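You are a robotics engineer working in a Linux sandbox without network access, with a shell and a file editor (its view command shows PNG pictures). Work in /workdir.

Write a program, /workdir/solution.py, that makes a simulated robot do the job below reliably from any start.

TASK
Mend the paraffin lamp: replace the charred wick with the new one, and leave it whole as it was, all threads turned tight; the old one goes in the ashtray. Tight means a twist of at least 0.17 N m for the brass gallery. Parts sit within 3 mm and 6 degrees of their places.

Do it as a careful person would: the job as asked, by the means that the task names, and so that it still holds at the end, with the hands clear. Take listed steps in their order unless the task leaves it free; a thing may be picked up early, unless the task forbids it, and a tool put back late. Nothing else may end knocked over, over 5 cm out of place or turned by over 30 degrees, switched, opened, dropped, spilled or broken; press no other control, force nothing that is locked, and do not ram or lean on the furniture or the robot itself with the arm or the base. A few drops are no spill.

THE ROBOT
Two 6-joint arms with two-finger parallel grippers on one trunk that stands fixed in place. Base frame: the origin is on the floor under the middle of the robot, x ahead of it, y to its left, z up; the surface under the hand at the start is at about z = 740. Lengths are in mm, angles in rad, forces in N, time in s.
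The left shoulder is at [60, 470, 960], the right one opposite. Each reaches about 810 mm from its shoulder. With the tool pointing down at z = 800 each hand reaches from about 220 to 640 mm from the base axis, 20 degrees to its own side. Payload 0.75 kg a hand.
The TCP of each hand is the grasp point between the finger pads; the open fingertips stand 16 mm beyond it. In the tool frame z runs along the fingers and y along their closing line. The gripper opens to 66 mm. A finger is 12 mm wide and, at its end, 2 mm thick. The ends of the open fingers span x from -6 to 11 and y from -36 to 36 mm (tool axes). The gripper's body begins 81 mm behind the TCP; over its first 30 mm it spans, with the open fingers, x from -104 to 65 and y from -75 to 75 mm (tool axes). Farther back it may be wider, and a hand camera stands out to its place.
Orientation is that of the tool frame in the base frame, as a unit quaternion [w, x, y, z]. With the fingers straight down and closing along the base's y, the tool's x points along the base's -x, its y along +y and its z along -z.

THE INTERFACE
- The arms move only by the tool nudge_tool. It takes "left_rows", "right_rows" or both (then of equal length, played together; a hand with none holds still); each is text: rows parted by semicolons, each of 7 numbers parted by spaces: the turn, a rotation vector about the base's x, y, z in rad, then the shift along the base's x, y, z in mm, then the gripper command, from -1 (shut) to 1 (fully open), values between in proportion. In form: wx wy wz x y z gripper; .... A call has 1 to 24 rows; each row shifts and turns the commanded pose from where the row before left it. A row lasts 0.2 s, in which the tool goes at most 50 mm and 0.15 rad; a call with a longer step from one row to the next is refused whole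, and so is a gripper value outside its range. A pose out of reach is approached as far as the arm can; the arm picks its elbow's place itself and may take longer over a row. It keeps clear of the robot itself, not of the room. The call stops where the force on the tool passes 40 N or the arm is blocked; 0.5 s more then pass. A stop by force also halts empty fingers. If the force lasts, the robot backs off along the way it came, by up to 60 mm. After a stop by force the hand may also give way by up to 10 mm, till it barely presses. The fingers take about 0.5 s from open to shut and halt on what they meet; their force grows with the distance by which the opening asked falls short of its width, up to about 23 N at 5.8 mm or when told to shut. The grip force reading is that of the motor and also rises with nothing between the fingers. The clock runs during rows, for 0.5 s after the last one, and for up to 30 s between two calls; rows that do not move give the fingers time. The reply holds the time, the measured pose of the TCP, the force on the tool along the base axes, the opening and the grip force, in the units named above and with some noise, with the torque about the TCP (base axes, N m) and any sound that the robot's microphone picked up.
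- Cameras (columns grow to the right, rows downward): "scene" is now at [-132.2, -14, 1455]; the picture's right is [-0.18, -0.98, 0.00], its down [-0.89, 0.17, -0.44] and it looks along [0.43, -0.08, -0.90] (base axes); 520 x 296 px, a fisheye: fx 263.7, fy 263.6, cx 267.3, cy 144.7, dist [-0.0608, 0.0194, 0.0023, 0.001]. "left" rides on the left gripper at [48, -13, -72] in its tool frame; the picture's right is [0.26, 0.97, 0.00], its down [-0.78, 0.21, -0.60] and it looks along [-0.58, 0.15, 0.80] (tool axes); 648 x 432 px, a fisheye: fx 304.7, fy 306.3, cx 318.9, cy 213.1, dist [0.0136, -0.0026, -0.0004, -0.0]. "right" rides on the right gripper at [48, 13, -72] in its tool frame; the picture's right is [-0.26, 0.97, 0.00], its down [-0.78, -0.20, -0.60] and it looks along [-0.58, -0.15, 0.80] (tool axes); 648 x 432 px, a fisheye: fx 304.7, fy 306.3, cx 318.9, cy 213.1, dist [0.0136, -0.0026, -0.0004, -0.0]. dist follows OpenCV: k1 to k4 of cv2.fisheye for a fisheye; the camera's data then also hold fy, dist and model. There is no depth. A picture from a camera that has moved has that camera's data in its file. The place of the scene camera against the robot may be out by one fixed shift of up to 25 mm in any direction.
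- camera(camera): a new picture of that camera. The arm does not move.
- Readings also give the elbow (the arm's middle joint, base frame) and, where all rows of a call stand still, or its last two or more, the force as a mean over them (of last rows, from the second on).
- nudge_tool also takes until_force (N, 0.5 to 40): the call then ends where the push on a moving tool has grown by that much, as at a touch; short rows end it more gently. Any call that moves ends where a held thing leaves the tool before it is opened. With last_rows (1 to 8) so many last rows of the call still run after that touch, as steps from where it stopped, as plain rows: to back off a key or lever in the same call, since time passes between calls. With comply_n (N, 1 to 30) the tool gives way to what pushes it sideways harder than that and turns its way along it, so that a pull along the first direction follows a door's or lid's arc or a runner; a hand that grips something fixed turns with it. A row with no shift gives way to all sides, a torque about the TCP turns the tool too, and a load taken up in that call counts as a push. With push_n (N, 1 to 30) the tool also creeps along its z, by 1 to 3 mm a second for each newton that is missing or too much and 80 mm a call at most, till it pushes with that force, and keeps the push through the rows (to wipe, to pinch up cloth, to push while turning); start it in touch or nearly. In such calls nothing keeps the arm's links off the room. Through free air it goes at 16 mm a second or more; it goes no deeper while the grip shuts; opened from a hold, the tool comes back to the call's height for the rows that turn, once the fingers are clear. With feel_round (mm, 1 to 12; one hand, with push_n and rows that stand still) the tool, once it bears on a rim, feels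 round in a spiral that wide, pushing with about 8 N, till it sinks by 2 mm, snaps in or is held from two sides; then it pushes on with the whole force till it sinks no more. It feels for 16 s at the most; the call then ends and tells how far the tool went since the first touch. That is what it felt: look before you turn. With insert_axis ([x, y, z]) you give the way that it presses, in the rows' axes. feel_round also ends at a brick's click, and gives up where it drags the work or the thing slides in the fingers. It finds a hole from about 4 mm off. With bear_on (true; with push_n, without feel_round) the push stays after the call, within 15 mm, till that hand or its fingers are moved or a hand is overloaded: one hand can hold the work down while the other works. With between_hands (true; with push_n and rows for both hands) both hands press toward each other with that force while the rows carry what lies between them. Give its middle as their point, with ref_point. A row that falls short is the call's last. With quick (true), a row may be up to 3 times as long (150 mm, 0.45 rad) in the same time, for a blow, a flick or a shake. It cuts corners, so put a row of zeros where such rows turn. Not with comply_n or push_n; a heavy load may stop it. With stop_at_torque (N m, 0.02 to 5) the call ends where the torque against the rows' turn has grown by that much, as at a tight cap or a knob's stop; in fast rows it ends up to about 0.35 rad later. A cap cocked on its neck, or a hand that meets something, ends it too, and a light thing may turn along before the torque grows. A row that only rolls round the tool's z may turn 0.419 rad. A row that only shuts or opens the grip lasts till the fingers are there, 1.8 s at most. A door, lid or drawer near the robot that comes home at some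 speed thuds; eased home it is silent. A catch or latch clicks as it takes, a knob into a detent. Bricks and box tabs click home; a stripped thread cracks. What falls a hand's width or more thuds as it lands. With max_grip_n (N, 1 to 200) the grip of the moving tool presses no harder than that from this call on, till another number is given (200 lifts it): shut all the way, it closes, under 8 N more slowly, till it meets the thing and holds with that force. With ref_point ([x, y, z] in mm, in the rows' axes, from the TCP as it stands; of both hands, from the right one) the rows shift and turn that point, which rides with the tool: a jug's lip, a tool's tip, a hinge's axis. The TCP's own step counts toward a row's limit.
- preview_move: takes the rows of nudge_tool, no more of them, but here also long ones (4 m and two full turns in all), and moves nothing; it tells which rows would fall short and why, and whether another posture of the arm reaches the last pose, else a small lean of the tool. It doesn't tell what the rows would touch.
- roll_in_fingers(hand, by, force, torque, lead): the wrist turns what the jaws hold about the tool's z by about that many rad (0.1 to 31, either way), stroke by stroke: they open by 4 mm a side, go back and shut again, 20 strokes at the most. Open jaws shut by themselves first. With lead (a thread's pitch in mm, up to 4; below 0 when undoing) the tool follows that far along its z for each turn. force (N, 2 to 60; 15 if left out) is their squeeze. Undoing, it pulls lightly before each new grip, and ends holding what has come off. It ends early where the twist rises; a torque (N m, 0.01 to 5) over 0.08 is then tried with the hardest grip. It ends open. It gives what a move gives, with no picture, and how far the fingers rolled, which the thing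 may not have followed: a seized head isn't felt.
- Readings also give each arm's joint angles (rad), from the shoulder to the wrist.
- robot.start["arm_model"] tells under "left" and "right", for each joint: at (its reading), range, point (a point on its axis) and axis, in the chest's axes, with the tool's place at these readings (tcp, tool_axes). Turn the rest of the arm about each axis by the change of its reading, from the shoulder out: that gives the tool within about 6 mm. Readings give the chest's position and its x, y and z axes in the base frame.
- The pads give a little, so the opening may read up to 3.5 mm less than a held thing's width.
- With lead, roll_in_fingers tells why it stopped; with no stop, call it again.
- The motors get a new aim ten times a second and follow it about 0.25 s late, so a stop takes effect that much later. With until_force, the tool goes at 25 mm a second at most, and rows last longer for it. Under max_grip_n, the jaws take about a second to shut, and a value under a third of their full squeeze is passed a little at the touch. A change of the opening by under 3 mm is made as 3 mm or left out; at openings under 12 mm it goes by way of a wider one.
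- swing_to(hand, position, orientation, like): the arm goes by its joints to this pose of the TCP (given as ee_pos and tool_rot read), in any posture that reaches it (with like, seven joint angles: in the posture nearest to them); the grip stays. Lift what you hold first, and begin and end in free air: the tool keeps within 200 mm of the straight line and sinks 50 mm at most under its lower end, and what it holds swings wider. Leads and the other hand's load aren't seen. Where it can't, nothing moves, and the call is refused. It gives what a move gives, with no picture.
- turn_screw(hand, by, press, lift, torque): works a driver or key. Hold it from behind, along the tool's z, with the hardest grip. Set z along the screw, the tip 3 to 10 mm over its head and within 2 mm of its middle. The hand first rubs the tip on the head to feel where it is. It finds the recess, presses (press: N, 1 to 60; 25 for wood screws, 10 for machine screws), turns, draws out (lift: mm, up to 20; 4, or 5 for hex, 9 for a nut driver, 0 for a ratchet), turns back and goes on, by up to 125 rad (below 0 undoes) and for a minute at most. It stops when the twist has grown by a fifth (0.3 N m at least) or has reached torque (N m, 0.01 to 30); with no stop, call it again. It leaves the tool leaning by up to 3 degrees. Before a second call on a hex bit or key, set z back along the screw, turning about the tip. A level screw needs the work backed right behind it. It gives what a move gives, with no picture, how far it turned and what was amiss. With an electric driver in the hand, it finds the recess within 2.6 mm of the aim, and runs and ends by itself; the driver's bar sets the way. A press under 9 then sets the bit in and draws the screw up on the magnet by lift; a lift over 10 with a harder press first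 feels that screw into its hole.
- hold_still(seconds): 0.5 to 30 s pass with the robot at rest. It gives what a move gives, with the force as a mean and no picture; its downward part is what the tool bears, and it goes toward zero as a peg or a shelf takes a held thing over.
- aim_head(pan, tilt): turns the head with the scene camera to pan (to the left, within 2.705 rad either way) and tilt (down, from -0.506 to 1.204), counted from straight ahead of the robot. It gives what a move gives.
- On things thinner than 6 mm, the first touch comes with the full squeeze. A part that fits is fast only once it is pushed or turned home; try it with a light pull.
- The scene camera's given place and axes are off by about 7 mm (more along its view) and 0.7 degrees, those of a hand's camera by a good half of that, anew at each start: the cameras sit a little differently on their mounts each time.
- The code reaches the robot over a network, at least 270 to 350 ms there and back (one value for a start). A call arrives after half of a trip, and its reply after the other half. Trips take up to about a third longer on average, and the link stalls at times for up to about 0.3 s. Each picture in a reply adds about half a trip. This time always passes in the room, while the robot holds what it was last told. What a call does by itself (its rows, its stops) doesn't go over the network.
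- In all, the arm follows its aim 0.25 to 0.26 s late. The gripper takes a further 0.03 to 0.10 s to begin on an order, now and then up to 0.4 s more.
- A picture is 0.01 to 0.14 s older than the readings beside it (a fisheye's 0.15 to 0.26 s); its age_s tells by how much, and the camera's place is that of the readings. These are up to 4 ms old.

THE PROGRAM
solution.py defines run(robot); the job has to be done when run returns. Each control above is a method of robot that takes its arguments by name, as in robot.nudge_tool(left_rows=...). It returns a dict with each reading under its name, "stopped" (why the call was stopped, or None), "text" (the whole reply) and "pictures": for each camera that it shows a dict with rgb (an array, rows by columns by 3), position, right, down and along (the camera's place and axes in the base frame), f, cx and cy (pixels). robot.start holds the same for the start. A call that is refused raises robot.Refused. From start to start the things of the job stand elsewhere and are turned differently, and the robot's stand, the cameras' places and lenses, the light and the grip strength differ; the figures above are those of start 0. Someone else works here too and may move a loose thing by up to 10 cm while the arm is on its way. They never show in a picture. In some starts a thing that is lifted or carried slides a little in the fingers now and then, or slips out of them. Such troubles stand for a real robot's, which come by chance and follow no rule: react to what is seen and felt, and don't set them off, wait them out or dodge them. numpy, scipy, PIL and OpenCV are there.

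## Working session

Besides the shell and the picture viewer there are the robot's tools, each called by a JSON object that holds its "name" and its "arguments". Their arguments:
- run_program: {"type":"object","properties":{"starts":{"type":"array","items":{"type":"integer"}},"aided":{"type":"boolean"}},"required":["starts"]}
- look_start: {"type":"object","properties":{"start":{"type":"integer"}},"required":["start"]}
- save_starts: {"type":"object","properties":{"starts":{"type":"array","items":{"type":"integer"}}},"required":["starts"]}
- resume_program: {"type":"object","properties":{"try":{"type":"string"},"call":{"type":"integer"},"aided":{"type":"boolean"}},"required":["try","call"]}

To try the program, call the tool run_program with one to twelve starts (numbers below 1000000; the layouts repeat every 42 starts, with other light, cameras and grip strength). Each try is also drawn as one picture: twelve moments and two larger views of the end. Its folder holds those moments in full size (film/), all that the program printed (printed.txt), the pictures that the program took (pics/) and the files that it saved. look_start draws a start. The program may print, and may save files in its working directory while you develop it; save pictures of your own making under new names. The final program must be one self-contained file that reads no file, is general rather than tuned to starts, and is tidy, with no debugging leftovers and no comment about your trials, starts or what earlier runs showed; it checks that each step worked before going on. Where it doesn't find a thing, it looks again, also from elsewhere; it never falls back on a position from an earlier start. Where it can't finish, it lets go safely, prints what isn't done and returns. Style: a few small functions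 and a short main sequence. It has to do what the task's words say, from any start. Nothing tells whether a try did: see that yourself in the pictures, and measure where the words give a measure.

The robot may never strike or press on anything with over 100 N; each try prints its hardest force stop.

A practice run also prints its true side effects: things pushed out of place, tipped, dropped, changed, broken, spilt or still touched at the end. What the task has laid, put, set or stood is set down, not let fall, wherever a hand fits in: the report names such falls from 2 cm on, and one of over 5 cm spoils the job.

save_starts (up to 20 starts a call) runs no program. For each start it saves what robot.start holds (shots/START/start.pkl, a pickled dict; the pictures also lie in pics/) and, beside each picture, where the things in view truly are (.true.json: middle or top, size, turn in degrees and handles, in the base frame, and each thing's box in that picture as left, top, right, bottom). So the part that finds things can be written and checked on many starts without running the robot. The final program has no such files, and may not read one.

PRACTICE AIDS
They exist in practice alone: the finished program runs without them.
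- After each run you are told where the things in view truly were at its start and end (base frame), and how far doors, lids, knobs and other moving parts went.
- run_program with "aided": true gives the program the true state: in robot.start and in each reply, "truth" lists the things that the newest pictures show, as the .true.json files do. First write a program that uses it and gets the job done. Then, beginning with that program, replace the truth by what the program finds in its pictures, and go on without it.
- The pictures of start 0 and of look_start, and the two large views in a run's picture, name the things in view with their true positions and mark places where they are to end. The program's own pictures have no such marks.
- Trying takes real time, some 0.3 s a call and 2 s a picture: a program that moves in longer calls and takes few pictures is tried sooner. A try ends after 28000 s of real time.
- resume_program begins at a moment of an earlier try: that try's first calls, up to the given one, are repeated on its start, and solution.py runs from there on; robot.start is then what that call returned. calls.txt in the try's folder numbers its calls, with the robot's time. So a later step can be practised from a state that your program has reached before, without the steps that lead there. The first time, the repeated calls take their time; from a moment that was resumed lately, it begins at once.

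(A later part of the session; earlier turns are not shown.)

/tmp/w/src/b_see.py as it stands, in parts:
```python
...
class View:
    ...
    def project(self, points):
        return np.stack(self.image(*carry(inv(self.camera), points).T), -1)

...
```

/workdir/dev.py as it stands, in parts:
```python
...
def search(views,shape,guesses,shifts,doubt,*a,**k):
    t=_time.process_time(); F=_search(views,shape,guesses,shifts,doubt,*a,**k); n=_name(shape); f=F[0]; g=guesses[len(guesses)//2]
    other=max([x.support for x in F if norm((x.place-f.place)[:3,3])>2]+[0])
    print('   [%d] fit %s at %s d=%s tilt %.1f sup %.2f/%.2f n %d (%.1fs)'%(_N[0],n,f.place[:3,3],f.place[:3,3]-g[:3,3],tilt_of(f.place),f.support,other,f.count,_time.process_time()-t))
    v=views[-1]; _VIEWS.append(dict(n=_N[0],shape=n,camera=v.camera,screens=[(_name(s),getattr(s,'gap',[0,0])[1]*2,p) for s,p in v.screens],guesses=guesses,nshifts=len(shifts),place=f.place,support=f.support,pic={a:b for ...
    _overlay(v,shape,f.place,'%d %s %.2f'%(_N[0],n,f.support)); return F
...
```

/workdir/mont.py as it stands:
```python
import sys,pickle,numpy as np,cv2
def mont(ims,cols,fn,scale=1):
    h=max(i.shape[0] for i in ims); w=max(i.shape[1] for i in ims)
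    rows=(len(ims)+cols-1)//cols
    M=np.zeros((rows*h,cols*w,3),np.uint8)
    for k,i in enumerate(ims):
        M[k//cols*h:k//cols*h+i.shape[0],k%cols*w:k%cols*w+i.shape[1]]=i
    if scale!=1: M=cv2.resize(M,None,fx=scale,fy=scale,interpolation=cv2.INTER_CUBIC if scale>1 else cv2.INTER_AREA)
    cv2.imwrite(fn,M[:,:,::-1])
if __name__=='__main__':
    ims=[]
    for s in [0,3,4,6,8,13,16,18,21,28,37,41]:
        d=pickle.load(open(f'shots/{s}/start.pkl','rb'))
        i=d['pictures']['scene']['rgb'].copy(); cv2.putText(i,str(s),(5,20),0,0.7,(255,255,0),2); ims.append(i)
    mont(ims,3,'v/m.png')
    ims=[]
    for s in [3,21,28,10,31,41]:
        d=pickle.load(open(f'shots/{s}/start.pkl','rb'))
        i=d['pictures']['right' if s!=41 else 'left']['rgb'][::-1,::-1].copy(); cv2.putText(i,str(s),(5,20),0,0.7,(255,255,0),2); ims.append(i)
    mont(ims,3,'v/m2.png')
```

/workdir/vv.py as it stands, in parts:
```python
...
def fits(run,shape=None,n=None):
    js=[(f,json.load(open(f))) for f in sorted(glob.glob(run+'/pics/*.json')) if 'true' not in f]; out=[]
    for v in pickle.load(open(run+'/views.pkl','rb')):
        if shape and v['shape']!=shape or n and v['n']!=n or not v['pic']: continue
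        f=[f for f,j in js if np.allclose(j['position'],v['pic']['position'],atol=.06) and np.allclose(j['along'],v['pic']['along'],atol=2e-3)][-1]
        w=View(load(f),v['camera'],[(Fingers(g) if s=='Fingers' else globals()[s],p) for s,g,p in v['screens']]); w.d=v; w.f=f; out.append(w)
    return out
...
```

View /workdir/v/a.png

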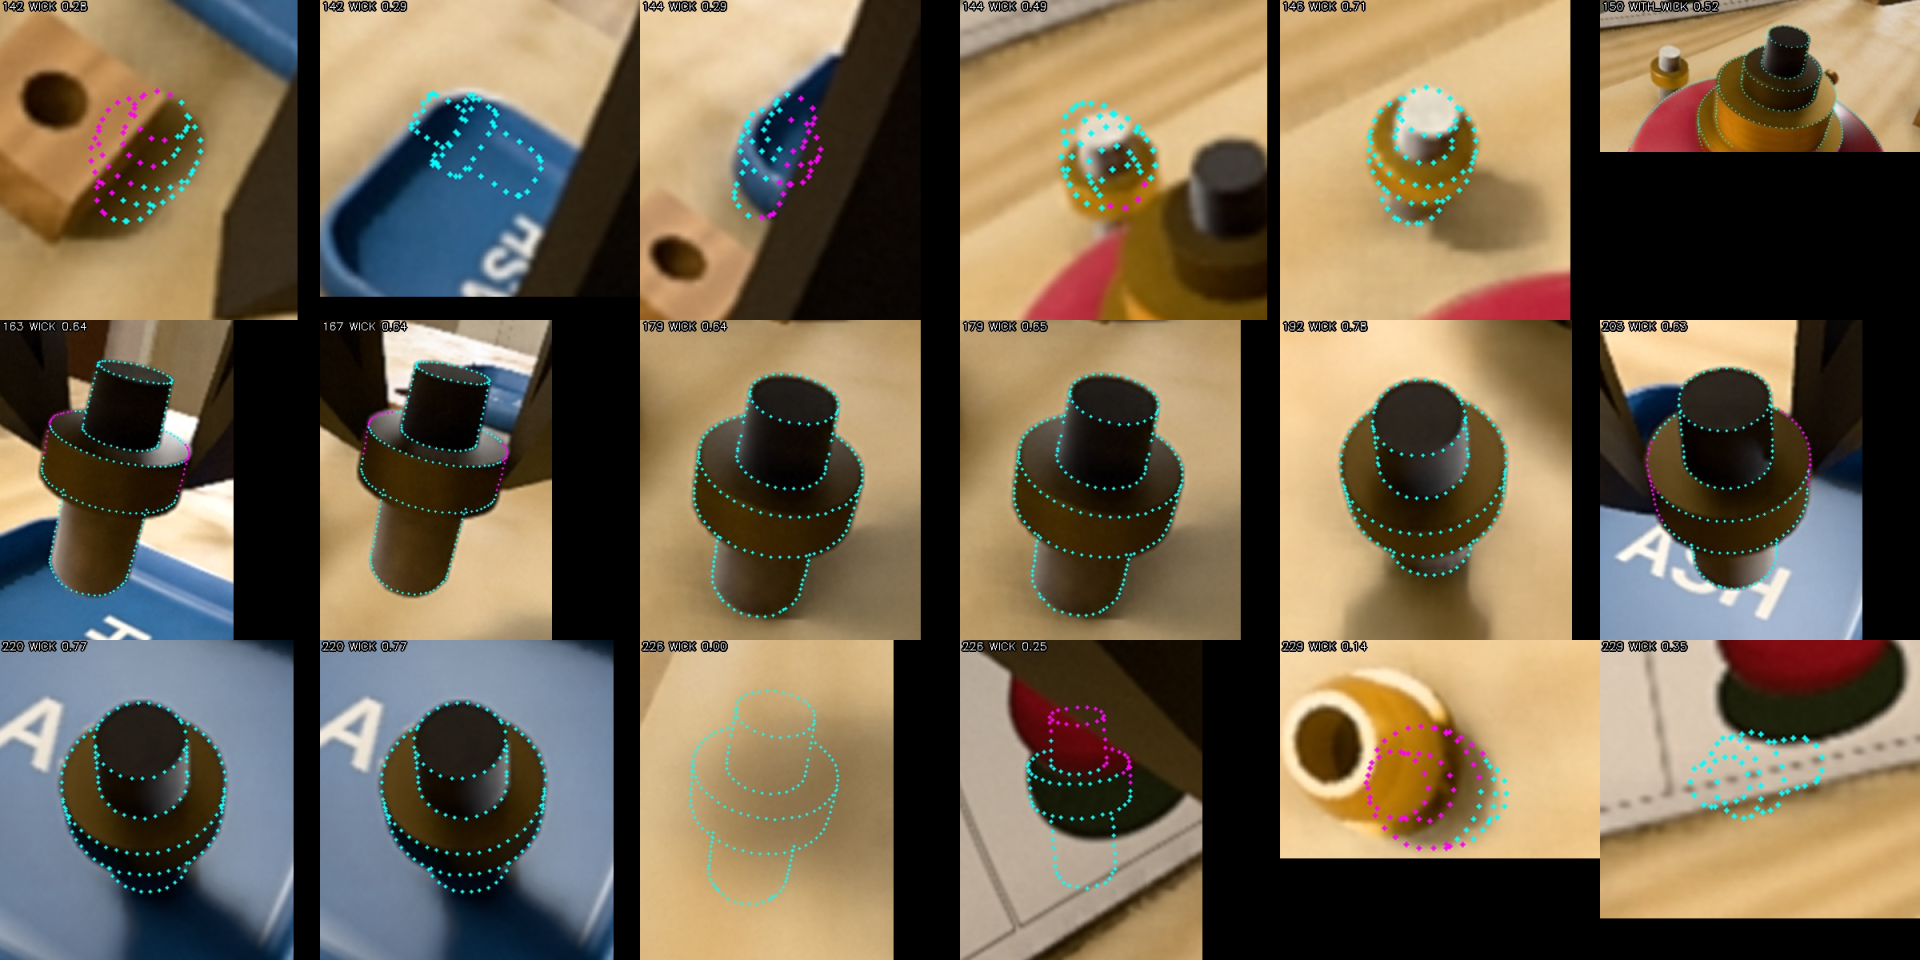

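```bash
cd /workdir && cat > t62.py <<'E'
from vv import *
run='runs/037_start70'
ims=[]; done=set()
for w in fits(run,'WICK'):
    n=w.d['n']
    if n<226 or n in done or len(ims)>=12: continue
    done.add(n)
    im=w.rgb.astype(np.uint8).copy(); u=w.project(np.array([[446,-40,761.]]))[0]
    cv2.circle(im,tuple(np.clip(u,-999,2000).astype(int)),28,(0,255,255),1); im=im[::-1,::-1].copy(); cv2.putText(im,str(n),(4,20),0,.7,(255,255,255),2); ims.append(cv2.resize(im,None,fx=.75,fy=.75,interpolation=cv2.INTER_AREA))
while len(ims)%4: ims.append(0*ims[0])
cv2.imwrite('v/a.png',np.vstack([np.hstack(ims[i:i+4]) for i in range(0,len(ims),4)])[:,:,::-1])
E
timeout 200 python t62.py
```

```text
(no output)
```

View /workdir/v/a.png

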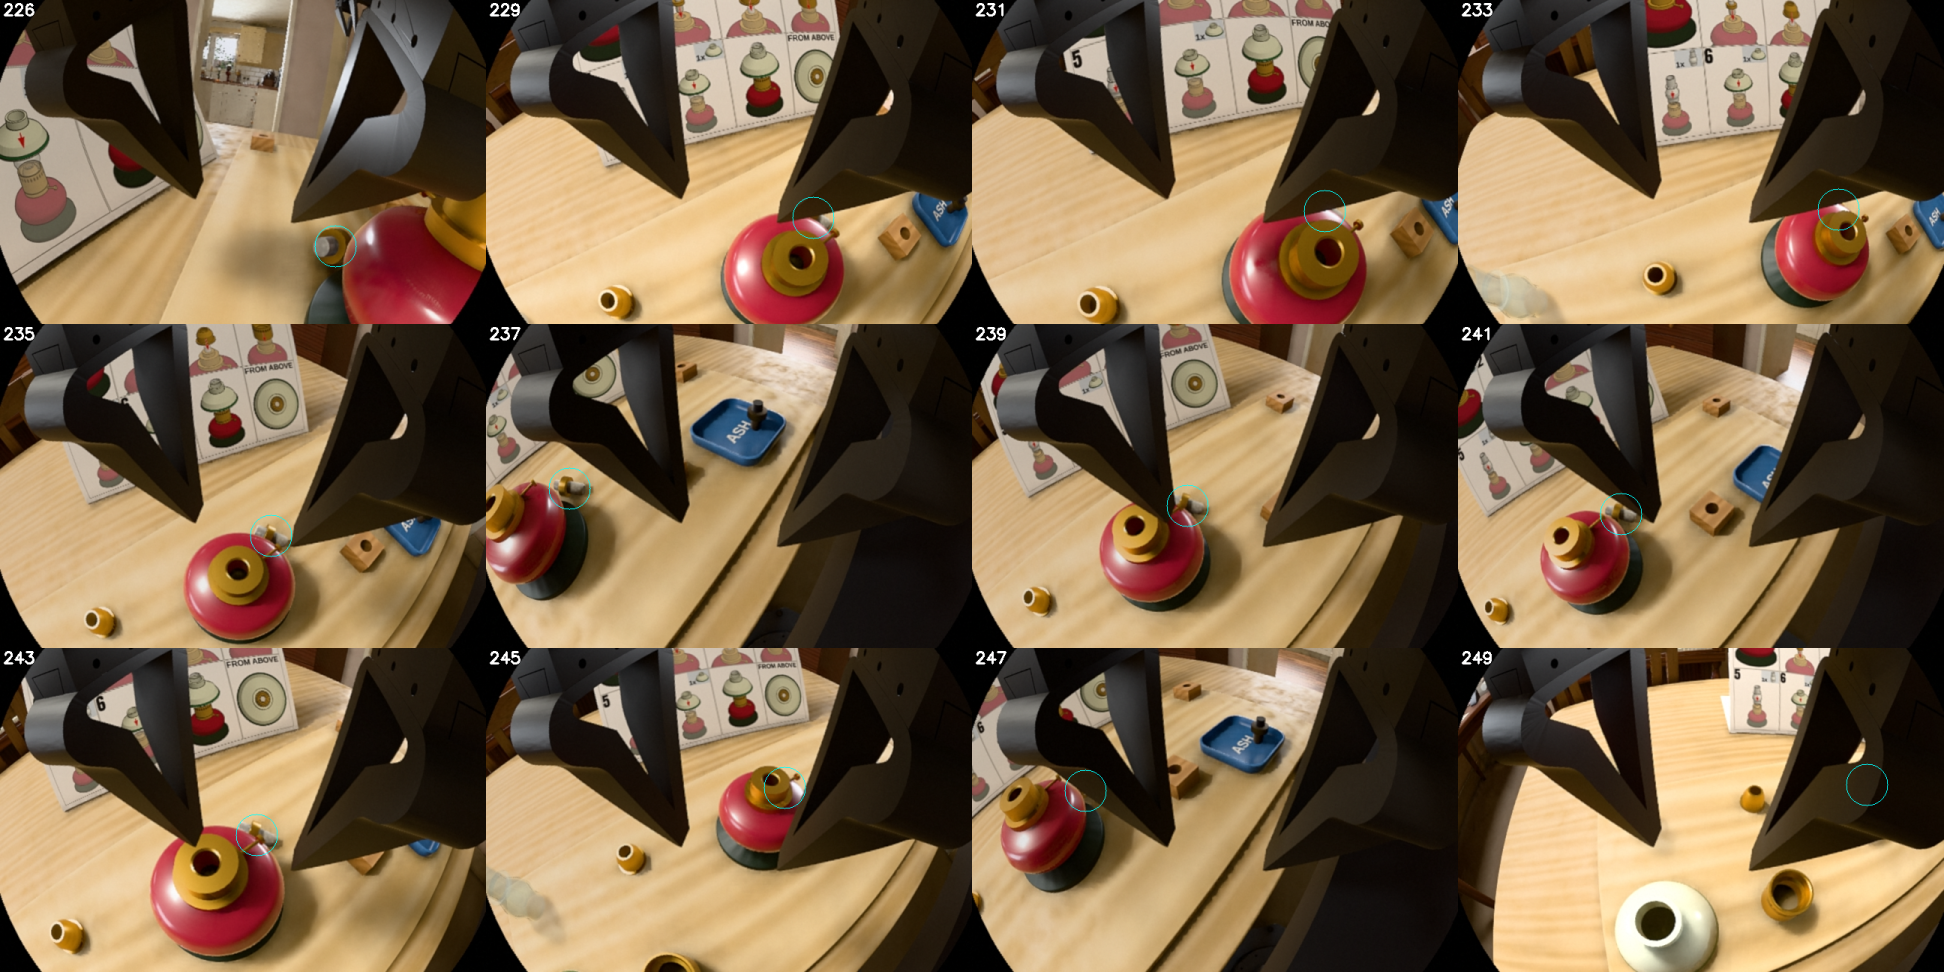

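```bash
cd /workdir && grep -nE "truth lamp font|^==|^the " runs/037_start4/trace.txt | cut -c1-120; awk '/step 8/,/step 9/' runs/037_start4/trace.txt | grep -vE "truth (charred)" | cut -c1-150 | sed -n 1,110p
```

```text
1:== [0] t=0 step 1 get_ready 
6:      [1] truth lamp font [470.0, 80.0, 795.0] yaw -90.0 tilt 0 foot 749.0
15:== [14] t=30 step 2 attempt shade
52:== [41] t=84 step 3 attempt chimney
91:== [68] t=129 step 4 attempt gallery
115:      [88] truth lamp font [464.0, 74.0, 795.0] yaw -78.0 tilt 0 foot 749.0
119:      [91] truth lamp font [463.0, 74.0, 795.0] yaw -79.0 tilt 0 foot 749.0
125:      [92] truth lamp font [462.0, 75.0, 795.0] yaw -80.0 tilt 0 foot 749.0
162:== [114] t=216 step 5 attempt cone
208:== [145] t=262 step 6 attempt charred wick
265:== [181] t=319 step 7 attempt new wick
312:== [213] t=370 step 8 attempt cone
351:the cone doesn't sit right
396:== [270] t=487 step 9 attempt gallery
495:      [353] truth lamp font [463.0, 74.0, 795.0] yaw -80.0 tilt 0 foot 749.0
505:== [361] t=627 step 10 attempt chimney
553:== [393] t=676 step 11 attempt shade
== [213] t=370 step 8 attempt cone
   [215] travel foot [521.6 239.9 796.5] z [  4.5  -2.3 -57.1] j6 -0.038 w 65.6 F [-3.0, 1.3, 0.3] T [0.02, -0.08, -0.01]
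   [216] fit CONE at [520.1 241.9 750.7] d=[ 0.5  0.4 -0.1] tilt 0.4 sup 0.69/0.00 n 292 (0.1s)
   [216] travel foot [521.6 239.9 796.5] z [  4.5  -2.3 -57.1] j6 -0.038 w 65.6 F [-3.0, 1.3, 0.3] T [0.02, -0.08, -0.01]
      [217] lower [ 1.7 -1.3 32.1] 0.0 [1.2, 0.1, 3.3]
      [218] lower [-0.2  0.2 20.9] 0.0 [-5.5, 2.7, 2.1]
      [219] lower [ 0.   0.1 13.9] 0.0 [-1.6, 0.9, 3.2]
      [220] lower [-0.3  0.3  6.4] 0.0 [1.1, -0.2, 3.2]
      [221] lower [-0.7  0.5  1.4] 0.0 [-2.4, 2.3, 3.6]
      [222] lower [-0.5  0.4 -1.1] 0.0 [-2.0, 2.0, 4.2]
   [223] lower -> -1.1 foot [521.3 241.2 757.1] z [  4.4  -2.  -57.1] j6 -0.037 w 65.6 F [0.0, 1.5, 1.1] T [0.06, 0.13, -0.01]
   [223] straddle foot [521.3 241.2 757.1] z [  4.4  -2.  -57.1] j6 -0.037 w 65.6 F [0.0, 1.5, 1.1] T [0.06, 0.13, -0.01]
      [224] truth burner cone [525.0, 241.0, 763.0] yaw -63.0 tilt 0 foot 749.0
   [224] shut_on foot [522.1 240.8 757.2] z [  4.7  -2.1 -57.1] j6 -0.037 w 31.2 F [9.2, -3.6, 1.8] T [0.08, 0.29, -0.05]
      [225] truth burner cone [523.0, 241.0, 786.0] yaw -63.0 tilt 0 foot 773.0
      [226] truth burner cone [464.0, 76.0, 888.0] yaw -81.0 tilt 0 foot 874.0
      [227] truth burner cone [459.0, 77.0, 885.0] yaw -81.0 tilt 0 foot 872.0
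   [227] travel foot [454.7  75.6 871. ] z [  3.4  -3.1 -57.1] j6 -0.040 w 31.2 F [9.5, -9.2, 0.2] T [0.17, 0.08, 0.02]
   [228] fit CONE at [453.9  76.7 871.6] d=[-0.8  1.2  0.7] tilt 1.0 sup 0.67/0.00 n 318 (0.2s)
   [228] sight_load foot [453.9  76.7 871.6] z [  3.4  -3.1 -57.1] j6 -0.040 w 31.2 F [9.5, -9.2, 0.2] T [0.17, 0.08, 0.02]
      hold [ 5.5  0.2 22.1] [ -5.3  -0.4 -57.1] change [-1.4  0.2  0.7] 0.5
   [228] fit WITH_WICK at [456.6  75.  749.3] d=[ 0.4 -0.3 -0.6] tilt 0.1 sup 0.70/0.35 n 357 (0.4s)
      [229] truth burner cone [459.0, 77.0, 882.0] yaw -81.0 tilt 0 foot 868.0
      [229] lower [-2.9  1.2 26.8] 0.0 [9.3, -10.2, -0.2]
      [230] lower [-3.   1.3 27.3] 0.0 [-3.8, 2.0, -1.8]
      [231] truth burner cone [460.0, 75.0, 882.0] yaw -81.0 tilt 1 foot 868.0
      [231] lower [-1.2 -0.5 27.5] 2.5 [-0.5, -0.5, 0.0]
      [232] truth burner cone [462.0, 73.0, 881.0] yaw -81.0 tilt 1 foot 867.0
      [232] lower [ 0.9 -2.  25.7] 5.5 [2.7, -4.5, 3.2]
      [233] truth burner cone [462.0, 74.0, 879.0] yaw -81.0 tilt 1 foot 865.0
   [234] lower -> 25.7 foot [457.2  73.3 864.9] z [  4.5  -4.2 -57. ] j6 -0.040 w 31.2 F [6.0, -7.7, -0.7] T [0.05, -0.04, 0.08]
      [235] truth burner cone [463.0, 73.0, 874.0] yaw -81.0 tilt 2 foot 859.0
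      [236] truth burner cone [465.0, 71.0, 858.0] yaw -88.0 tilt 14 foot 839.0
   [236] !! nudge_tool stopped=None ['the left tool went since the first touch: [1.0, -0.7, -5.8]']
   [236] feel_in foot [460.9  71.2 844.4] z [  5.4  -5.1 -56.8] j6 -0.044 w 30.8 F [-11.0, 11.5, 2.9] T [-0.1, -0.07, -0.15]
      [237] truth burner cone [465.0, 72.0, 858.0] yaw -88.0 tilt 12 foot 839.0
      [239] truth wick [463.0, 74.0, 840.0] yaw 164.0 tilt 0 foot 820.0
   [239] fit CONE at [459.5  72.  847.6] d=[ 2.9 -3.   6.3] tilt 0.6 sup 0.46/0.41 n 308 (0.2s)
   [239] fit CONE at [458.3  73.6 847. ] d=[ 1.6 -1.4  5.7] tilt 10.5 sup 0.64/0.62 n 301 (0.2s)
the cone doesn't sit right
   [241] MISHAP t=432
   [244] travel foot [436.2  95.6 917.4] z [  0.1   0.3 -57.3] j6 -0.038 w 66.0 F [10.7, -10.4, 0.2] T [0.11, 0.07, 0.06]
   [245] fit CONE at [457.8  72.3 849.7] d=[ 1.2 -2.7  8.4] tilt 0.7 sup 0.52/0.50 n 236 (0.4s)
   [245] fit CONE at [457.9  72.7 845.9] d=[ 1.2 -2.4  4.6] tilt 10.6 sup 0.66/0.54 n 220 (2.1s)
   [245] recover foot [436.2  95.6 917.4] z [  0.1   0.3 -57.3] j6 -0.038 w 66.0 F [10.7, -10.4, 0.2] T [0.11, 0.07, 0.06]
   [247] travel foot [459.9  72.1 892.8] z [  3.2  -3.  -57.1] j6 -0.038 w 66.0 F [-3.7, 3.6, -0.1] T [0.09, -0.04, -0.01]
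   [248] fit CONE at [458.5  72.2 847.8] d=[ 1.9 -2.8  6.5] tilt 0.9 sup 0.51/0.48 n 288 (0.5s)
   [248] fit CONE at [457.6  73.4 846.6] d=[ 1.  -1.6  5.3] tilt 10.3 sup 0.69/0.63 n 281 (2.6s)
   [248] travel foot [459.9  72.1 892.8] z [  3.2  -3.  -57.1] j6 -0.038 w 66.0 F [-3.7, 3.6, -0.1] T [0.09, -0.04, -0.01]
      [249] lower [ 0.5 -0.1 31.2] 0.0 [2.3, -2.7, 2.7]
      [250] lower [ 0.3  0.1 23.9] 0.0 [0.5, 0.4, 3.4]
      [251] lower [-0.3  0.7 14.2] 0.0 [0.9, -1.7, 3.3]
      [252] lower [-0.   0.4  6.5] 0.0 [1.0, -1.3, 2.8]
      [253] lower [-0.1  0.5  2.8] 0.0 [0.4, -1.1, 2.9]
      [254] lower [-0.7  1.1 -1.7] 0.0 [-7.0, 8.1, 1.5]
   [255] lower -> -1.7 foot [459.5  72.5 852.8] z [  3.4  -3.2 -57.1] j6 -0.038 w 66.0 F [-7.5, 8.1, -0.3] T [0.06, 0.13, -0.04]
   [255] straddle foot [459.5  72.5 852.8] z [  3.4  -3.2 -57.1] j6 -0.038 w 66.0 F [-7.5, 8.1, -0.3] T [0.06, 0.13, -0.04]
   [256] shut_on foot [460.   70.8 854.4] z [  3.5  -3.6 -57.1] j6 -0.038 w 31.2 F [0.3, 0.1, 2.1] T [0.17, 0.07, 0.03]
      [257] truth burner cone [467.0, 70.0, 884.0] yaw -88.0 tilt 12 foot 865.0
      [258] truth burner cone [461.0, 75.0, 884.0] yaw -88.0 tilt 2 foot 870.0
   [258] travel foot [455.5  74.5 872.2] z [ 10.4 -10.5 -55.4] j6 -0.035 w 31.2 F [8.7, -9.5, -0.9] T [0.16, 0.04, 0.04]
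   [259] fit CONE at [455.8  74.6 871.3] d=[ 0.3  0.2 -0.9] tilt 1.7 sup 0.67/0.00 n 305 (0.2s)
   [259] sight_load foot [455.8  74.6 871.3] z [ 10.4 -10.5 -55.4] j6 -0.035 w 31.2 F [8.7, -9.5, -0.9] T [0.16, 0.04, 0.04]
      hold [ 6.6  0.3 24.1] [-16.2  -0.8 -54.9] change [ 0.1  0.3 -0.9] 1.7
   [259] fit WITH_WICK at [456.9  74.6 751. ] d=[ 0.3 -0.5  1.7] tilt 0.2 sup 0.67/0.35 n 385 (0.4s)
      [260] truth burner cone [459.0, 77.0, 877.0] yaw -88.0 tilt 2 foot 862.0
      [260] lower [-3.2  3.  20. ] 0.0 [-4.4, 4.5, -2.7]
      [261] truth burner cone [460.0, 76.0, 877.0] yaw -88.0 tilt 1 foot 863.0
      [261] lower [-2.1  1.6 20.9] 0.0 [0.4, -0.8, -0.3]
      [262] truth burner cone [462.0, 74.0, 878.0] yaw -88.0 tilt 1 foot 864.0
      [262] lower [-0.3 -0.2 21.6] 3.0 [-1.2, 1.9, 0.2]
      [263] truth burner cone [463.0, 73.0, 877.0] yaw -88.0 tilt 0 foot 864.0
      [263] lower [ 1.5 -2.  21.4] 6.0 [1.9, -2.1, 2.0]
      [265] truth burner cone [462.0, 74.0, 877.0] yaw -88.0 tilt 1 foot 863.0
   [265] lower -> 21.4 foot [457.7  73.3 864.1] z [ 11.3 -11.2 -55. ] j6 -0.035 w 31.2 F [-6.7, 5.2, -2.6] T [-0.1, -0.18, 0.04]
      [266] truth burner cone [465.0, 71.0, 876.0] yaw -88.0 tilt 1 foot 862.0
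      [267] truth wick [461.0, 76.0, 840.0] yaw 166.0 tilt 0 foot 820.0
      [267] truth burner cone [462.0, 74.0, 857.0] yaw -89.0 tilt 9 foot 840.0
   [267] !! nudge_tool stopped=stopped in row 4 (left hand): it sank and bears again, or is held from two sides; the commanded pose is now the measure
   [267] feel_in foot [458.8  73.4 844.1] z [ 13.1 -12.8 -54.3] j6 -0.031 w 30.8 F [0.5, -1.2, 0.9] T [0.13, 0.02, 0.06]
      [268] truth burner cone [461.0, 76.0, 854.0] yaw -90.0 tilt 0 foot 841.0
   [270] fit CONE at [456.   74.8 841.4] d=[-0.9  0.3 -1.6] tilt 0.5 sup 0.55/0.37 n 286 (0.2s)
   [270] fit CONE at [456.   74.8 841.5] d=[-0.9  0.2 -1.5] tilt 0.7 sup 0.54/0.45 n 286 (0.2s)
   [270] put_on foot [459.5  72.  891.4] z [ 12.7 -12.4 -54.5] j6 -0.037 w 66.0 F [2.8, -3.1, -1.7] T [-0.11, -0.01, 0.02]
== [270] t=487 step 9 attempt gallery
```

```bash
cd /workdir && cat > t63.py <<'E'
import re,glob,sys,collections
C=collections.Counter()
for f in sorted(glob.glob('runs/03[0-9]_start*/trace.txt')+glob.glob('runs/02[7-9]_start*/trace.txt')):
    seq=[]; step=''
    for l in open(f):
        if l.startswith('=='): step=' '.join(l.split()[4:]); step=step.replace('attempt ','')
        m=re.search(r'\] lower \[(.*?)\] (\S+) \[(.*?)\]',l)
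        if m: seq.append((float(m[1].split()[2]),float(m[2]),float(m[3].split(',')[2])))
        m=re.search(r'\[(\d+)\] lower -> (\S+)',l)
        if m:
            C['all']+=1
            if seq and float(m[2])>2.5:
                early=seq[0][0]-seq[-1][0]<7; C[early]+=1
                print('EARLY' if early else 'late ',f[5:-10],m[1],step,'h',' '.join('%.0f'%s[0] for s in seq[-9:]),'F',' '.join('%.0f'%s[2] for s in seq[-9:]))
            seq=[]
print(C)
E
python t63.py | sort | cut -c1-170 | head -120; awk '/step 4/,/step 5/' runs/037_start4/trace.txt | cut -c1-150 | sed -n 8,42p
```

```text
Counter({'all': 1971, False: 69, True: 24})
EARLY 033_start21 334 7 new wick h 63 63 63 63 F 7 7 8 7
EARLY 033_start24 227 7 new wick h 61 60 60 60 F 3 3 3 3
EARLY 033_start24 253 7 new wick h 52 51 51 51 F 1 2 2 0
EARLY 033_start24 279 7 new wick h 48 48 48 48 F 3 3 2 2
EARLY 033_start24 305 7 new wick h 50 49 49 49 F 2 3 2 1
EARLY 033_start24 331 7 new wick h 52 52 52 52 F 3 3 3 3
EARLY 033_start24 357 7 new wick h 53 53 53 53 F 3 3 3 3
EARLY 033_start24 384 7 new wick h 58 58 56 56 F 2 2 3 2
EARLY 033_start24 411 7 new wick h 59 59 58 57 F 4 3 4 4
EARLY 033_start24 438 7 new wick h 60 60 60 60 F 2 2 2 2
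EARLY 033_start24 465 7 new wick h 57 56 56 56 F 4 2 2 2
EARLY 033_start40 108 4 gallery h 9 7 7 7 F 3 11 15 18
EARLY 033_start42 231 7 new wick h 4 4 4 4 4 F -0 1 1 1 1
EARLY 033_start42 357 7 new wick h 41 40 40 40 F 5 4 4 3
EARLY 033_start42 383 7 new wick h 36 36 36 36 F 4 4 4 4
EARLY 033_start42 409 7 new wick h 38 38 38 38 F 2 1 2 2
EARLY 033_start42 435 7 new wick h 40 39 39 39 F 3 3 2 2
EARLY 033_start42 457 7 new wick h 38 38 38 38 F 4 4 5 4
EARLY 033_start42 483 7 new wick h 36 36 36 36 F 2 2 2 3
EARLY 033_start42 509 7 new wick h 36 35 35 35 F 2 2 2 2
EARLY 033_start42 535 7 new wick h 39 38 38 38 F 3 4 3 3
EARLY 033_start42 561 7 new wick h 35 34 34 34 F 3 3 4 3
EARLY 037_start4 234 8 cone h 27 27 28 26 F -0 -2 0 3
EARLY 037_start4 265 8 cone h 20 21 22 21 F -3 -0 0 2
late  029_start15 290 8 cone h 33 32 29 25 19 13 7 7 F 2 4 2 4 4 3 5 9
late  029_start17 100 3 chimney h 21 12 6 5 F 3 4 5 10
late  029_start17 369 8 cone h 33 29 24 17 12 7 5 4 F 2 3 5 3 3 7 7 10
late  029_start9 352 9 gallery h 48 46 42 37 32 26 20 15 15 F 3 4 1 2 3 3 4 7 10
late  032_start105 417 9 gallery h 48 44 42 37 32 26 20 13 12 F 1 2 4 3 3 3 3 4 10
late  032_start108 244 8 cone h 26 26 21 18 13 10 6 5 5 F 1 3 3 2 4 2 2 6 10
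late  033_start21 556 8 cone h 29 29 26 23 19 16 11 8 F 2 3 1 3 2 4 4 10
late  033_start23 432 10 chimney h 22 13 6 4 F 4 2 3 9
late  033_start32 333 8 cone h 30 28 25 21 14 9 6 F 4 4 2 3 5 4 9
late  033_start33 173 6 charred wick h 14 4 3 3 2 2 2 2 3 F 5 4 4 4 4 4 5 8 7
late  033_start34 517 8 cone h 26 26 22 16 11 4 4 F -0 3 3 3 3 6 8
late  033_start39 372 7 new wick h 16 16 14 13 11 10 9 7 7 F 5 6 5 6 8 7 8 8 10
late  033_start39 441 8 cone h 34 32 30 23 19 14 8 6 5 F 3 2 2 1 4 4 5 6 10
late  033_start39 598 10 chimney h 18 9 4 4 4 4 F 3 3 3 5 6 9
late  033_start39 66 3 chimney h 21 11 5 4 4 4 F 2 3 3 6 9 10
late  033_start39 696 10 chimney h 18 9 5 4 4 F 2 3 4 5 10
late  033_start40 407 7 new wick h 23 19 14 7 6 4 5 4 4 F 4 5 4 6 4 5 3 6 9
late  033_start40 676 10 chimney h 19 10 5 4 3 F 3 3 3 8 12
late  035_start20 411 9 gallery h 50 45 42 37 30 25 18 15 14 F 1 2 2 4 3 3 2 5 12
late  035_start20 566 10 chimney h 22 18 10 7 F -0 2 3 8
late  035_start21 386 8 cone h 31 30 29 24 18 13 6 5 5 F 2 3 3 3 4 4 2 7 12
late  035_start21 421 9 gallery h 51 45 40 33 28 22 16 15 14 F 3 3 4 3 4 3 3 4 10
late  035_start21 525 10 chimney h 62 52 44 34 23 17 F 4 3 3 3 5 8
late  035_start23 373 8 cone h 27 22 16 10 7 F 4 4 4 4 9
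late  035_start23 552 10 chimney h 22 14 6 3 3 3 F 4 4 3 8 10 15
late  035_start23 789 10 chimney h 21 18 11 7 7 F -0 3 3 7 10
late  035_start24 312 7 new wick h 32 23 12 10 10 F 4 3 4 7 12
late  035_start24 559 10 chimney h 23 14 5 4 F 3 2 3 9
late  035_start28 282 7 new wick h 21 12 4 3 3 3 3 F 3 3 4 6 8 10 12
late  035_start28 310 7 new wick h 22 14 6 5 5 F 3 3 3 6 10
late  035_start28 477 8 cone h 28 25 21 19 14 7 5 5 5 F 1 2 4 2 2 3 4 6 11
late  035_start28 624 10 chimney h 64 55 45 36 28 20 10 6 6 F 4 3 4 4 3 5 4 7 10
late  035_start31 612 10 chimney h 18 10 8 8 6 F 3 2 11 15 22
late  035_start31 648 10 chimney h 21 11 8 6 6 F 4 3 8 12 15
late  035_start33 650 10 chimney h 42 32 24 15 5 3 3 3 3 F 5 6 5 5 6 7 6 10 11
late  035_start36 311 7 new wick h 27 20 11 4 1 3 3 F 4 4 4 4 5 2 3
late  035_start36 477 8 cone h 31 30 29 24 18 14 7 6 F 0 2 3 2 2 3 5 10
late  035_start36 629 10 chimney h 22 14 6 4 4 F 3 2 2 3 8
late  035_start37 177 6 charred wick h 37 28 16 10 5 3 3 4 3 F 4 3 3 3 4 6 6 7 7
late  035_start37 403 7 new wick h 21 13 7 6 6 F 3 4 2 7 9
late  035_start55 406 9 gallery h 51 47 42 38 33 28 21 16 15 F 0 2 3 3 4 4 3 5 12
late  035_start55 510 10 chimney h 67 58 49 40 31 21 12 8 F 4 6 3 5 5 6 6 10
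late  036_start16 444 8 cone h 30 28 22 18 16 15 14 11 9 F 2 2 1 -0 0 3 1 4 6
late  036_start16 744 10 chimney h 68 59 49 39 30 22 13 9 8 F 3 4 3 4 4 5 5 7 12
late  036_start29 433 8 cone h 29 27 22 17 15 11 8 F -0 2 2 2 3 3 8
late  036_start3 531 10 chimney h 18 9 4 3 3 3 F 2 3 2 5 7 11
late  036_start35 511 10 chimney h 24 16 7 3 3 3 F 3 2 2 4 6 9
late  036_start37 1023 10 chimney h 56 47 38 29 20 10 5 5 5 F 4 4 4 5 4 5 7 8 8
late  036_start37 1050 10 chimney h 56 47 38 30 20 11 5 5 5 F 3 4 4 5 5 6 6 6 9
late  036_start37 1077 10 chimney h 62 53 45 35 24 15 6 4 4 F 4 3 3 4 5 3 4 8 9
late  036_start37 1105 10 chimney h 49 40 30 21 12 4 4 4 4 F 3 3 5 4 5 5 4 4 6
late  036_start37 166 6 charred wick h 34 23 17 4 5 3 F 4 3 3 4 4 2
late  036_start37 589 9 gallery h 20 12 3 3 3 3 F 3 4 3 5 7 8
late  036_start37 755 9 gallery h 34 34 32 29 22 23 23 F -0 2 2 1 -2 -1 3
late  036_start37 929 10 chimney h 27 18 9 4 F 3 3 3 10
late  036_start37 965 10 chimney h 33 32 31 26 20 20 16 16 F 2 -2 1 1 0 1 3 7
late  036_start4 519 10 chimney h 58 50 42 33 24 20 F 4 3 3 3 4 13
late  036_start4 601 10 chimney h 23 13 5 5 F 4 3 4 8
late  036_start4 630 10 chimney h 17 6 4 3 4 4 F 3 2 3 5 6 9
late  036_start4 67 3 chimney h 19 10 3 3 4 3 F 3 2 4 8 10 13
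late  037_start13 65 3 chimney h 20 11 4 2 2 3 F 2 3 3 3 4 8
late  037_start16 233 8 cone h 25 23 21 16 10 6 6 6 F 2 1 4 4 3 4 8 10
late  037_start29 235 8 cone h 28 28 26 21 18 13 8 7 F -1 1 1 3 3 3 6 11
late  037_start29 256 8 cone h 25 19 17 11 7 4 4 4 4 F 2 2 4 3 5 8 7 8 8
late  037_start29 68 3 chimney h 25 15 6 3 3 2 3 F 4 4 3 5 6 7 9
late  037_start33 225 8 cone h 26 26 21 16 13 10 8 F 2 -0 2 2 1 2 9
late  037_start35 206 7 new wick h 34 31 28 21 18 18 18 18 18 F 4 2 4 4 4 6 6 8 7
late  037_start37 170 6 charred wick h 37 25 17 4 4 4 4 F 4 4 3 3 4 6 5
late  037_start4 65 3 chimney h 16 8 3 3 3 3 F 2 3 4 8 9 12
      [73] lower [ 0.7 -1.2 30.9] 0.0 [2.0, -1.7, 3.2]
      [74] lower [ 0.1 -0.6 22.9] 0.0 [2.4, -1.9, 1.8]
      [75] lower [-0.3 -0.2 18.2] 0.0 [0.6, -0.4, 2.6]
      [76] lower [ 0.4 -0.9 12.2] 0.0 [2.1, -0.3, 3.4]
      [77] lower [ 0.2 -0.7  6.4] 0.0 [0.8, -0.3, 3.2]
      [78] lower [-0.5  0.   2.5] 0.0 [1.7, -1.2, 3.1]
      [79] lower [-0.2 -0.3  1.4] 0.0 [1.2, -0.1, 2.9]
      [80] lower [-0.1 -0.4 -0.1] 0.0 [0.7, -0.2, 2.1]
   [81] lower -> -0.1 foot [461.   81.  846.8] z [ -0.5  -0.8 -57.3] j6 -0.042 w 66.0 F [-11.1, 11.0, -1.3] T [-0.1, 0.02, 0.0]
   [81] straddle foot [461.   81.  846.8] z [ -0.5  -0.8 -57.3] j6 -0.042 w 66.0 F [-11.1, 11.0, -1.3] T [-0.1, 0.02, 0.0]
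   [82] shut_on foot [462.7  82.1 846.8] z [ -0.4  -0.9 -57.3] j6 -0.042 w 51.2 F [2.9, -2.5, 3.1] T [0.35, 0.02, 0.02]
      [83] truth brass gallery [470.0, 80.0, 843.0] yaw -84.0 tilt 0 foot 825.0
      [84] truth brass gallery [470.0, 80.0, 844.0] yaw 43.0 tilt 0 foot 826.0
   [87] shut_on foot [464.7  79.7 841.2] z [ -0.8  -0.7 -57.3] j6 -2.489 w 51.6 F [-9.1, 8.5, -0.4] T [-0.32, -0.11, 0.09]
      [88] truth burner cone [463.0, 74.0, 854.0] yaw -78.0 tilt 0 foot 841.0
      [88] truth brass gallery [464.0, 74.0, 846.0] yaw -33.0 tilt 0 foot 827.0
      [88] truth charred wick [464.0, 74.0, 840.0] yaw -78.0 tilt 0 foot 820.0
      [88] truth lamp font [464.0, 74.0, 795.0] yaw -78.0 tilt 0 foot 749.0
      [91] truth burner cone [463.0, 75.0, 855.0] yaw -79.0 tilt 0 foot 841.0
      [91] truth brass gallery [463.0, 74.0, 846.0] yaw -34.0 tilt 0 foot 827.0
      [91] truth charred wick [463.0, 74.0, 841.0] yaw -79.0 tilt 0 foot 820.0
      [91] truth lamp font [463.0, 74.0, 795.0] yaw -79.0 tilt 0 foot 749.0
   [91] shut_on foot [462.5  74.1 842.2] z [ -0.5  -1.1 -57.3] j6 -2.494 w 50.0 F [1.6, -4.3, -0.2] T [0.16, -0.36, 0.15]
      [92] truth burner cone [462.0, 76.0, 854.0] yaw -80.0 tilt 0 foot 841.0
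      [92] truth glass chimney [541.0, 414.0, 804.0] yaw -53.0 tilt 0 foot 749.0
      [92] truth brass gallery [462.0, 75.0, 847.0] yaw -109.0 tilt 0 foot 829.0
      [92] truth charred wick [462.0, 75.0, 840.0] yaw -80.0 tilt 0 foot 820.0
      [92] truth lamp font [462.0, 75.0, 795.0] yaw -80.0 tilt 0 foot 749.0
      [95] truth burner cone [462.0, 76.0, 855.0] yaw -80.0 tilt 0 foot 841.0
      [95] truth brass gallery [462.0, 75.0, 847.0] yaw -110.0 tilt 0 foot 829.0
      [95] truth charred wick [462.0, 76.0, 841.0] yaw -80.0 tilt 0 foot 820.0
   [95] shut_on foot [461.   74.6 841.9] z [ -0.8  -0.7 -57.3] j6 -2.485 w 51.2 F [5.4, -7.4, -0.2] T [0.19, -0.04, 0.16]
      [96] truth burner cone [462.0, 76.0, 854.0] yaw -80.0 tilt 0 foot 841.0
      [96] truth brass gallery [463.0, 75.0, 853.0] yaw 31.0 tilt 2 foot 833.0
      [96] truth charred wick [462.0, 76.0, 840.0] yaw -80.0 tilt 0 foot 820.0
```

```bash
cd /workdir && awk '/step 6/,/fingers missed/' runs/037_start13/trace.txt | cut -c1-150 | tail -22; echo ------; awk '/step 7/,/sit right/' runs/037_start35/trace.txt | cut -c1-150 | tail -42; echo -----; awk '/step 8/,/stuck/' runs/037_start29/trace.txt | cut -c1-150 | tail -30
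```

```text
== [141] t=248 step 6 attempt charred wick
   [142] travel foot [371.3  33.  923.4] z [ -0.1  -0.3 -57.3] j6 -0.079 w 65.8 F [-3.2, 4.5, -0.5] T [-0.05, -0.11, -0.02]
   [143] fit WICK at [456.  -29.7 748.7] d=[27.  -2.9  2.1] tilt 0.3 sup 0.62/0.36 n 80 (0.4s)
   [144] travel foot [340.8 -12.4 921.5] z [  0.6  -0.2 -57.3] j6 -0.063 w 65.8 F [1.7, -3.3, 2.3] T [0.13, 0.01, -0.05]
   [145] blue [ 422.9 -163.4  749. ]
   [146] travel foot [462.6  79.1 878.3] z [ 18.9 -35.8 -40.6] j6 -1.300 w 41.9 F [0.3, -0.5, -0.2] T [-0.01, 0.04, -0.01]
   [147] fit WITH_WICK at [465.1  82.9 749.3] d=[ 0.7  1.5 -1. ] tilt 0.3 sup 0.68/0.00 n 473 (0.5s)
   [147] travel foot [462.6  79.1 878.3] z [ 18.9 -35.8 -40.6] j6 -1.300 w 41.9 F [0.3, -0.5, -0.2] T [-0.01, 0.04, -0.01]
      [148] lower [-1.2 -1.  26.8] 0.0 [1.1, -0.7, 4.1]
      [149] lower [-1.8 -0.5 17.7] 0.0 [1.4, -0.5, 3.8]
      [150] lower [-1.1 -1.   8.5] 0.0 [0.0, -0.8, 4.0]
      [151] lower [1.9 0.2 5. ] 0.0 [1.5, -1.3, 3.3]
      [152] lower [ 0.7 -0.1  1.4] 0.0 [0.5, -2.5, 4.3]
      [153] lower [-0.1 -0.1 -2.4] 0.0 [-0.3, -0.8, 3.8]
   [154] lower -> -2.4 foot [466.3  79.8 844.6] z [ 19.8 -35.5 -40.4] j6 -1.557 w 41.9 F [-4.2, 0.9, -0.9] T [0.02, -0.09, 0.06]
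   [154] straddle foot [466.3  79.8 844.6] z [ 19.8 -35.5 -40.4] j6 -1.557 w 41.9 F [-4.2, 0.9, -0.9] T [0.02, -0.09, 0.06]
      [155] truth lamp font [467.0, 80.0, 795.0] yaw -92.0 tilt 0 foot 749.0
the fingers missed the charred wick
------
      [187] lower [ 0.4 -0.4  2.4] 0.0 [2.1, -0.9, 3.3]
      [188] lower [ 0.   0.4 -0.2] 0.0 [0.5, -0.4, 3.2]
   [189] lower -> -0.2 foot [331.6  -9.6 771.5] z [  7.3 -12.8 -55.4] j6 0.030 w 41.6 F [-5.0, 5.6, 0.6] T [-0.04, -0.1, 0.0]
   [189] straddle foot [331.6  -9.6 771.5] z [  7.3 -12.8 -55.4] j6 0.030 w 41.6 F [-5.0, 5.6, 0.6] T [-0.04, -0.1, 0.0]
      [190] truth wick [330.0, -8.0, 770.0] yaw -150.0 tilt 0 foot 749.0
   [190] shut_on foot [332.5  -9.1 771.5] z [  7.5 -12.7 -55.4] j6 0.031 w 23.4 F [-1.3, 2.4, 0.6] T [0.06, 0.08, -0.04]
      [191] truth wick [331.0, -9.0, 798.0] yaw -150.0 tilt 0 foot 777.0
      [192] truth wick [469.0, 79.0, 877.0] yaw -133.0 tilt 0 foot 856.0
   [192] travel foot [470.4  79.2 853.1] z [ 10.4  -9.9 -55.5] j6 0.023 w 23.4 F [-3.6, 4.2, -1.7] T [0.07, 0.01, -0.05]
      [193] truth wick [470.0, 77.0, 877.0] yaw -133.0 tilt 0 foot 857.0
   [193] fit WICK at [471.8  78.7 855.3] d=[ 1.4 -0.5  2.2] tilt 0.6 sup 0.63/0.00 n 196 (0.2s)
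   [193] sight_load foot [471.8  78.7 855.3] z [ 10.4  -9.9 -55.5] j6 0.023 w 23.4 F [-3.6, 4.2, -1.7] T [0.07, 0.01, -0.05]
      hold [ 8.8  0.6 37.3] [-14.1  -0.6 -55.5] change [1.4 0.6 2.2] 1.0
   [193] fit FONT at [469.9  81.6 748.6] d=[-2.4  3.1 -0.2] tilt 0.6 sup 0.60/0.31 n 435 (0.4s)
      [194] truth wick [469.0, 78.0, 877.0] yaw -133.0 tilt 0 foot 856.0
      [194] lower [ 2.7 -3.7 35.9] 0.0 [3.2, -1.5, 1.6]
      [195] truth wick [469.0, 79.0, 876.0] yaw -133.0 tilt 0 foot 855.0
      [195] lower [ 2.3 -3.  34.7] 0.0 [2.6, -2.1, 2.2]
      [196] truth wick [467.0, 79.0, 875.0] yaw -133.0 tilt 1 foot 854.0
      [196] lower [ 0.6 -2.3 34. ] 0.0 [1.2, -1.7, 3.8]
      [197] truth wick [466.0, 82.0, 872.0] yaw -133.0 tilt 1 foot 851.0
      [197] lower [-1.  -0.  31.3] 0.0 [-4.0, 5.0, 2.1]
      [198] truth wick [467.0, 81.0, 869.0] yaw -133.0 tilt 1 foot 848.0
      [198] lower [ 0.4 -1.2 28.1] 0.0 [2.0, -1.6, 3.6]
      [199] truth wick [467.0, 81.0, 862.0] yaw -133.0 tilt 1 foot 841.0
      [199] lower [ 0.3 -1.  21.1] 0.0 [1.7, -0.6, 4.2]
      [200] truth wick [468.0, 80.0, 859.0] yaw -133.0 tilt 0 foot 838.0
      [200] lower [ 1.6 -1.1 18.1] 0.0 [3.7, -3.2, 4.0]
      [201] lower [ 1.9 -1.4 18.2] 1.9 [1.9, -1.3, 5.5]
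      [202] lower [ 1.6 -1.7 18.2] 3.8 [0.3, 1.0, 6.1]
      [203] truth wick [468.0, 80.0, 858.0] yaw -133.0 tilt 0 foot 838.0
      [203] lower [ 1.6 -1.1 17.6] 5.1 [4.9, -5.4, 8.2]
      [204] lower [ 2.  -1.6 17.9] 7.3 [2.0, -1.8, 7.2]
   [206] lower -> 17.9 foot [471.6  80.4 837.4] z [ 10.4  -9.7 -55.5] j6 0.021 w 23.4 F [-3.4, 3.9, 1.1] T [-0.31, -0.35, -0.04]
      [207] truth wick [469.0, 81.0, 850.0] yaw -133.0 tilt 0 foot 830.0
      [208] truth wick [470.0, 79.0, 841.0] yaw -133.0 tilt 1 foot 820.0
   [208] !! nudge_tool stopped=None ['the left tool went since the first touch: [1.5, -2.2, -0.2]']
   [208] feel_in foot [472.9  78.  820.8] z [  9.3  -9.1 -55.8] j6 0.014 w 23.4 F [5.9, -5.6, 8.1] T [0.21, 0.2, 0.04]
      [209] truth wick [470.0, 79.0, 840.0] yaw -134.0 tilt 0 foot 820.0
   [211] fit WICK at [472.6  79.1 820.6] d=[ 2.6 -2.4  0.9] tilt 0.4 sup 0.55/0.00 n 179 (0.1s)
   [211] fit WICK at [473.8  77.3 823.3] d=[ 3.8 -4.3  3.7] tilt 7.2 sup 0.55/0.00 n 175 (0.2s)
the new wick doesn't sit right
-----
   [225] fit CONE at [470.3  79.1 875.5] d=[ 0.4 -0.2  0. ] tilt 1.7 sup 0.57/0.00 n 350 (0.2s)
   [225] sight_load foot [470.3  79.1 875.5] z [  4.   -3.9 -57. ] j6 0.005 w 30.9 F [3.5, -2.8, -2.1] T [0.01, -0.07, 0.03]
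      hold [ 3.7  0.1 22.9] [ -3.8  -0.3 -57.2] change [0.4 0.1 0. ] 1.2
   [225] fit WITH_WICK at [468.1  79.2 749.8] d=[-0.4 -2.3  1. ] tilt 0.3 sup 0.59/0.36 n 358 (0.4s)
      [226] truth burner cone [468.0, 81.0, 883.0] yaw -90.0 tilt 0 foot 869.0
      [226] lower [ 0.9  1.9 28. ] 0.0 [7.0, -7.3, -1.0]
      [227] truth burner cone [468.0, 80.0, 883.0] yaw -90.0 tilt 0 foot 869.0
      [227] lower [-0.2  0.1 28. ] 0.0 [7.9, -6.3, 1.1]
      [228] truth burner cone [468.0, 79.0, 882.0] yaw -90.0 tilt 1 foot 868.0
      [228] lower [ 0.6  0.  26.3] 3.0 [5.0, -4.8, 0.9]
      [229] truth burner cone [468.0, 79.0, 877.0] yaw -90.0 tilt 1 foot 863.0
      [229] lower [ 0.4  0.3 21.3] 0.0 [4.8, -4.3, 2.6]
      [230] truth burner cone [468.0, 79.0, 874.0] yaw -90.0 tilt 1 foot 860.0
      [230] lower [ 0.8 -0.1 18.1] 0.0 [2.9, -2.5, 2.7]
      [231] truth burner cone [468.0, 79.0, 868.0] yaw -90.0 tilt 1 foot 855.0
      [231] lower [ 0.1  0.6 13.1] 0.0 [3.1, -1.5, 2.7]
      [232] truth burner cone [469.0, 79.0, 864.0] yaw -90.0 tilt 1 foot 850.0
      [232] lower [ 1.  -0.3  8.2] 0.0 [3.8, -3.6, 6.5]
      [233] truth wick [469.0, 81.0, 841.0] yaw -103.0 tilt 1 foot 820.0
      [233] truth burner cone [469.0, 78.0, 863.0] yaw -90.0 tilt 1 foot 850.0
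      [233] lower [ 1.5 -0.8  7.4] 3.0 [4.8, -4.4, 11.2]
      [235] truth wick [470.0, 81.0, 841.0] yaw -103.0 tilt 1 foot 820.0
      [235] truth burner cone [469.0, 78.0, 864.0] yaw -90.0 tilt 1 foot 850.0
   [235] lower -> 7.4 foot [470.   78.1 849.8] z [  4.4  -4.8 -56.9] j6 0.005 w 30.9 F [-1.3, 0.7, 3.6] T [0.09, -0.14, 0.01]
      [236] truth burner cone [470.0, 77.0, 864.0] yaw -90.0 tilt 1 foot 850.0
      [237] truth wick [469.0, 80.0, 841.0] yaw -106.0 tilt 6 foot 820.0
      [237] truth burner cone [469.0, 80.0, 860.0] yaw -89.0 tilt 1 foot 847.0
   [237] !! nudge_tool stopped=None ['the left tool went since the first touch: [-1.3, 2.8, -3.3]']
   [237] feel_in foot [469.7  79.  846.1] z [  5.5  -6.5 -56.7] j6 0.005 w 30.9 F [-10.8, 10.0, 8.0] T [-0.03, -0.09, 0.08]
the cone stuck 4 mm over its seat
```

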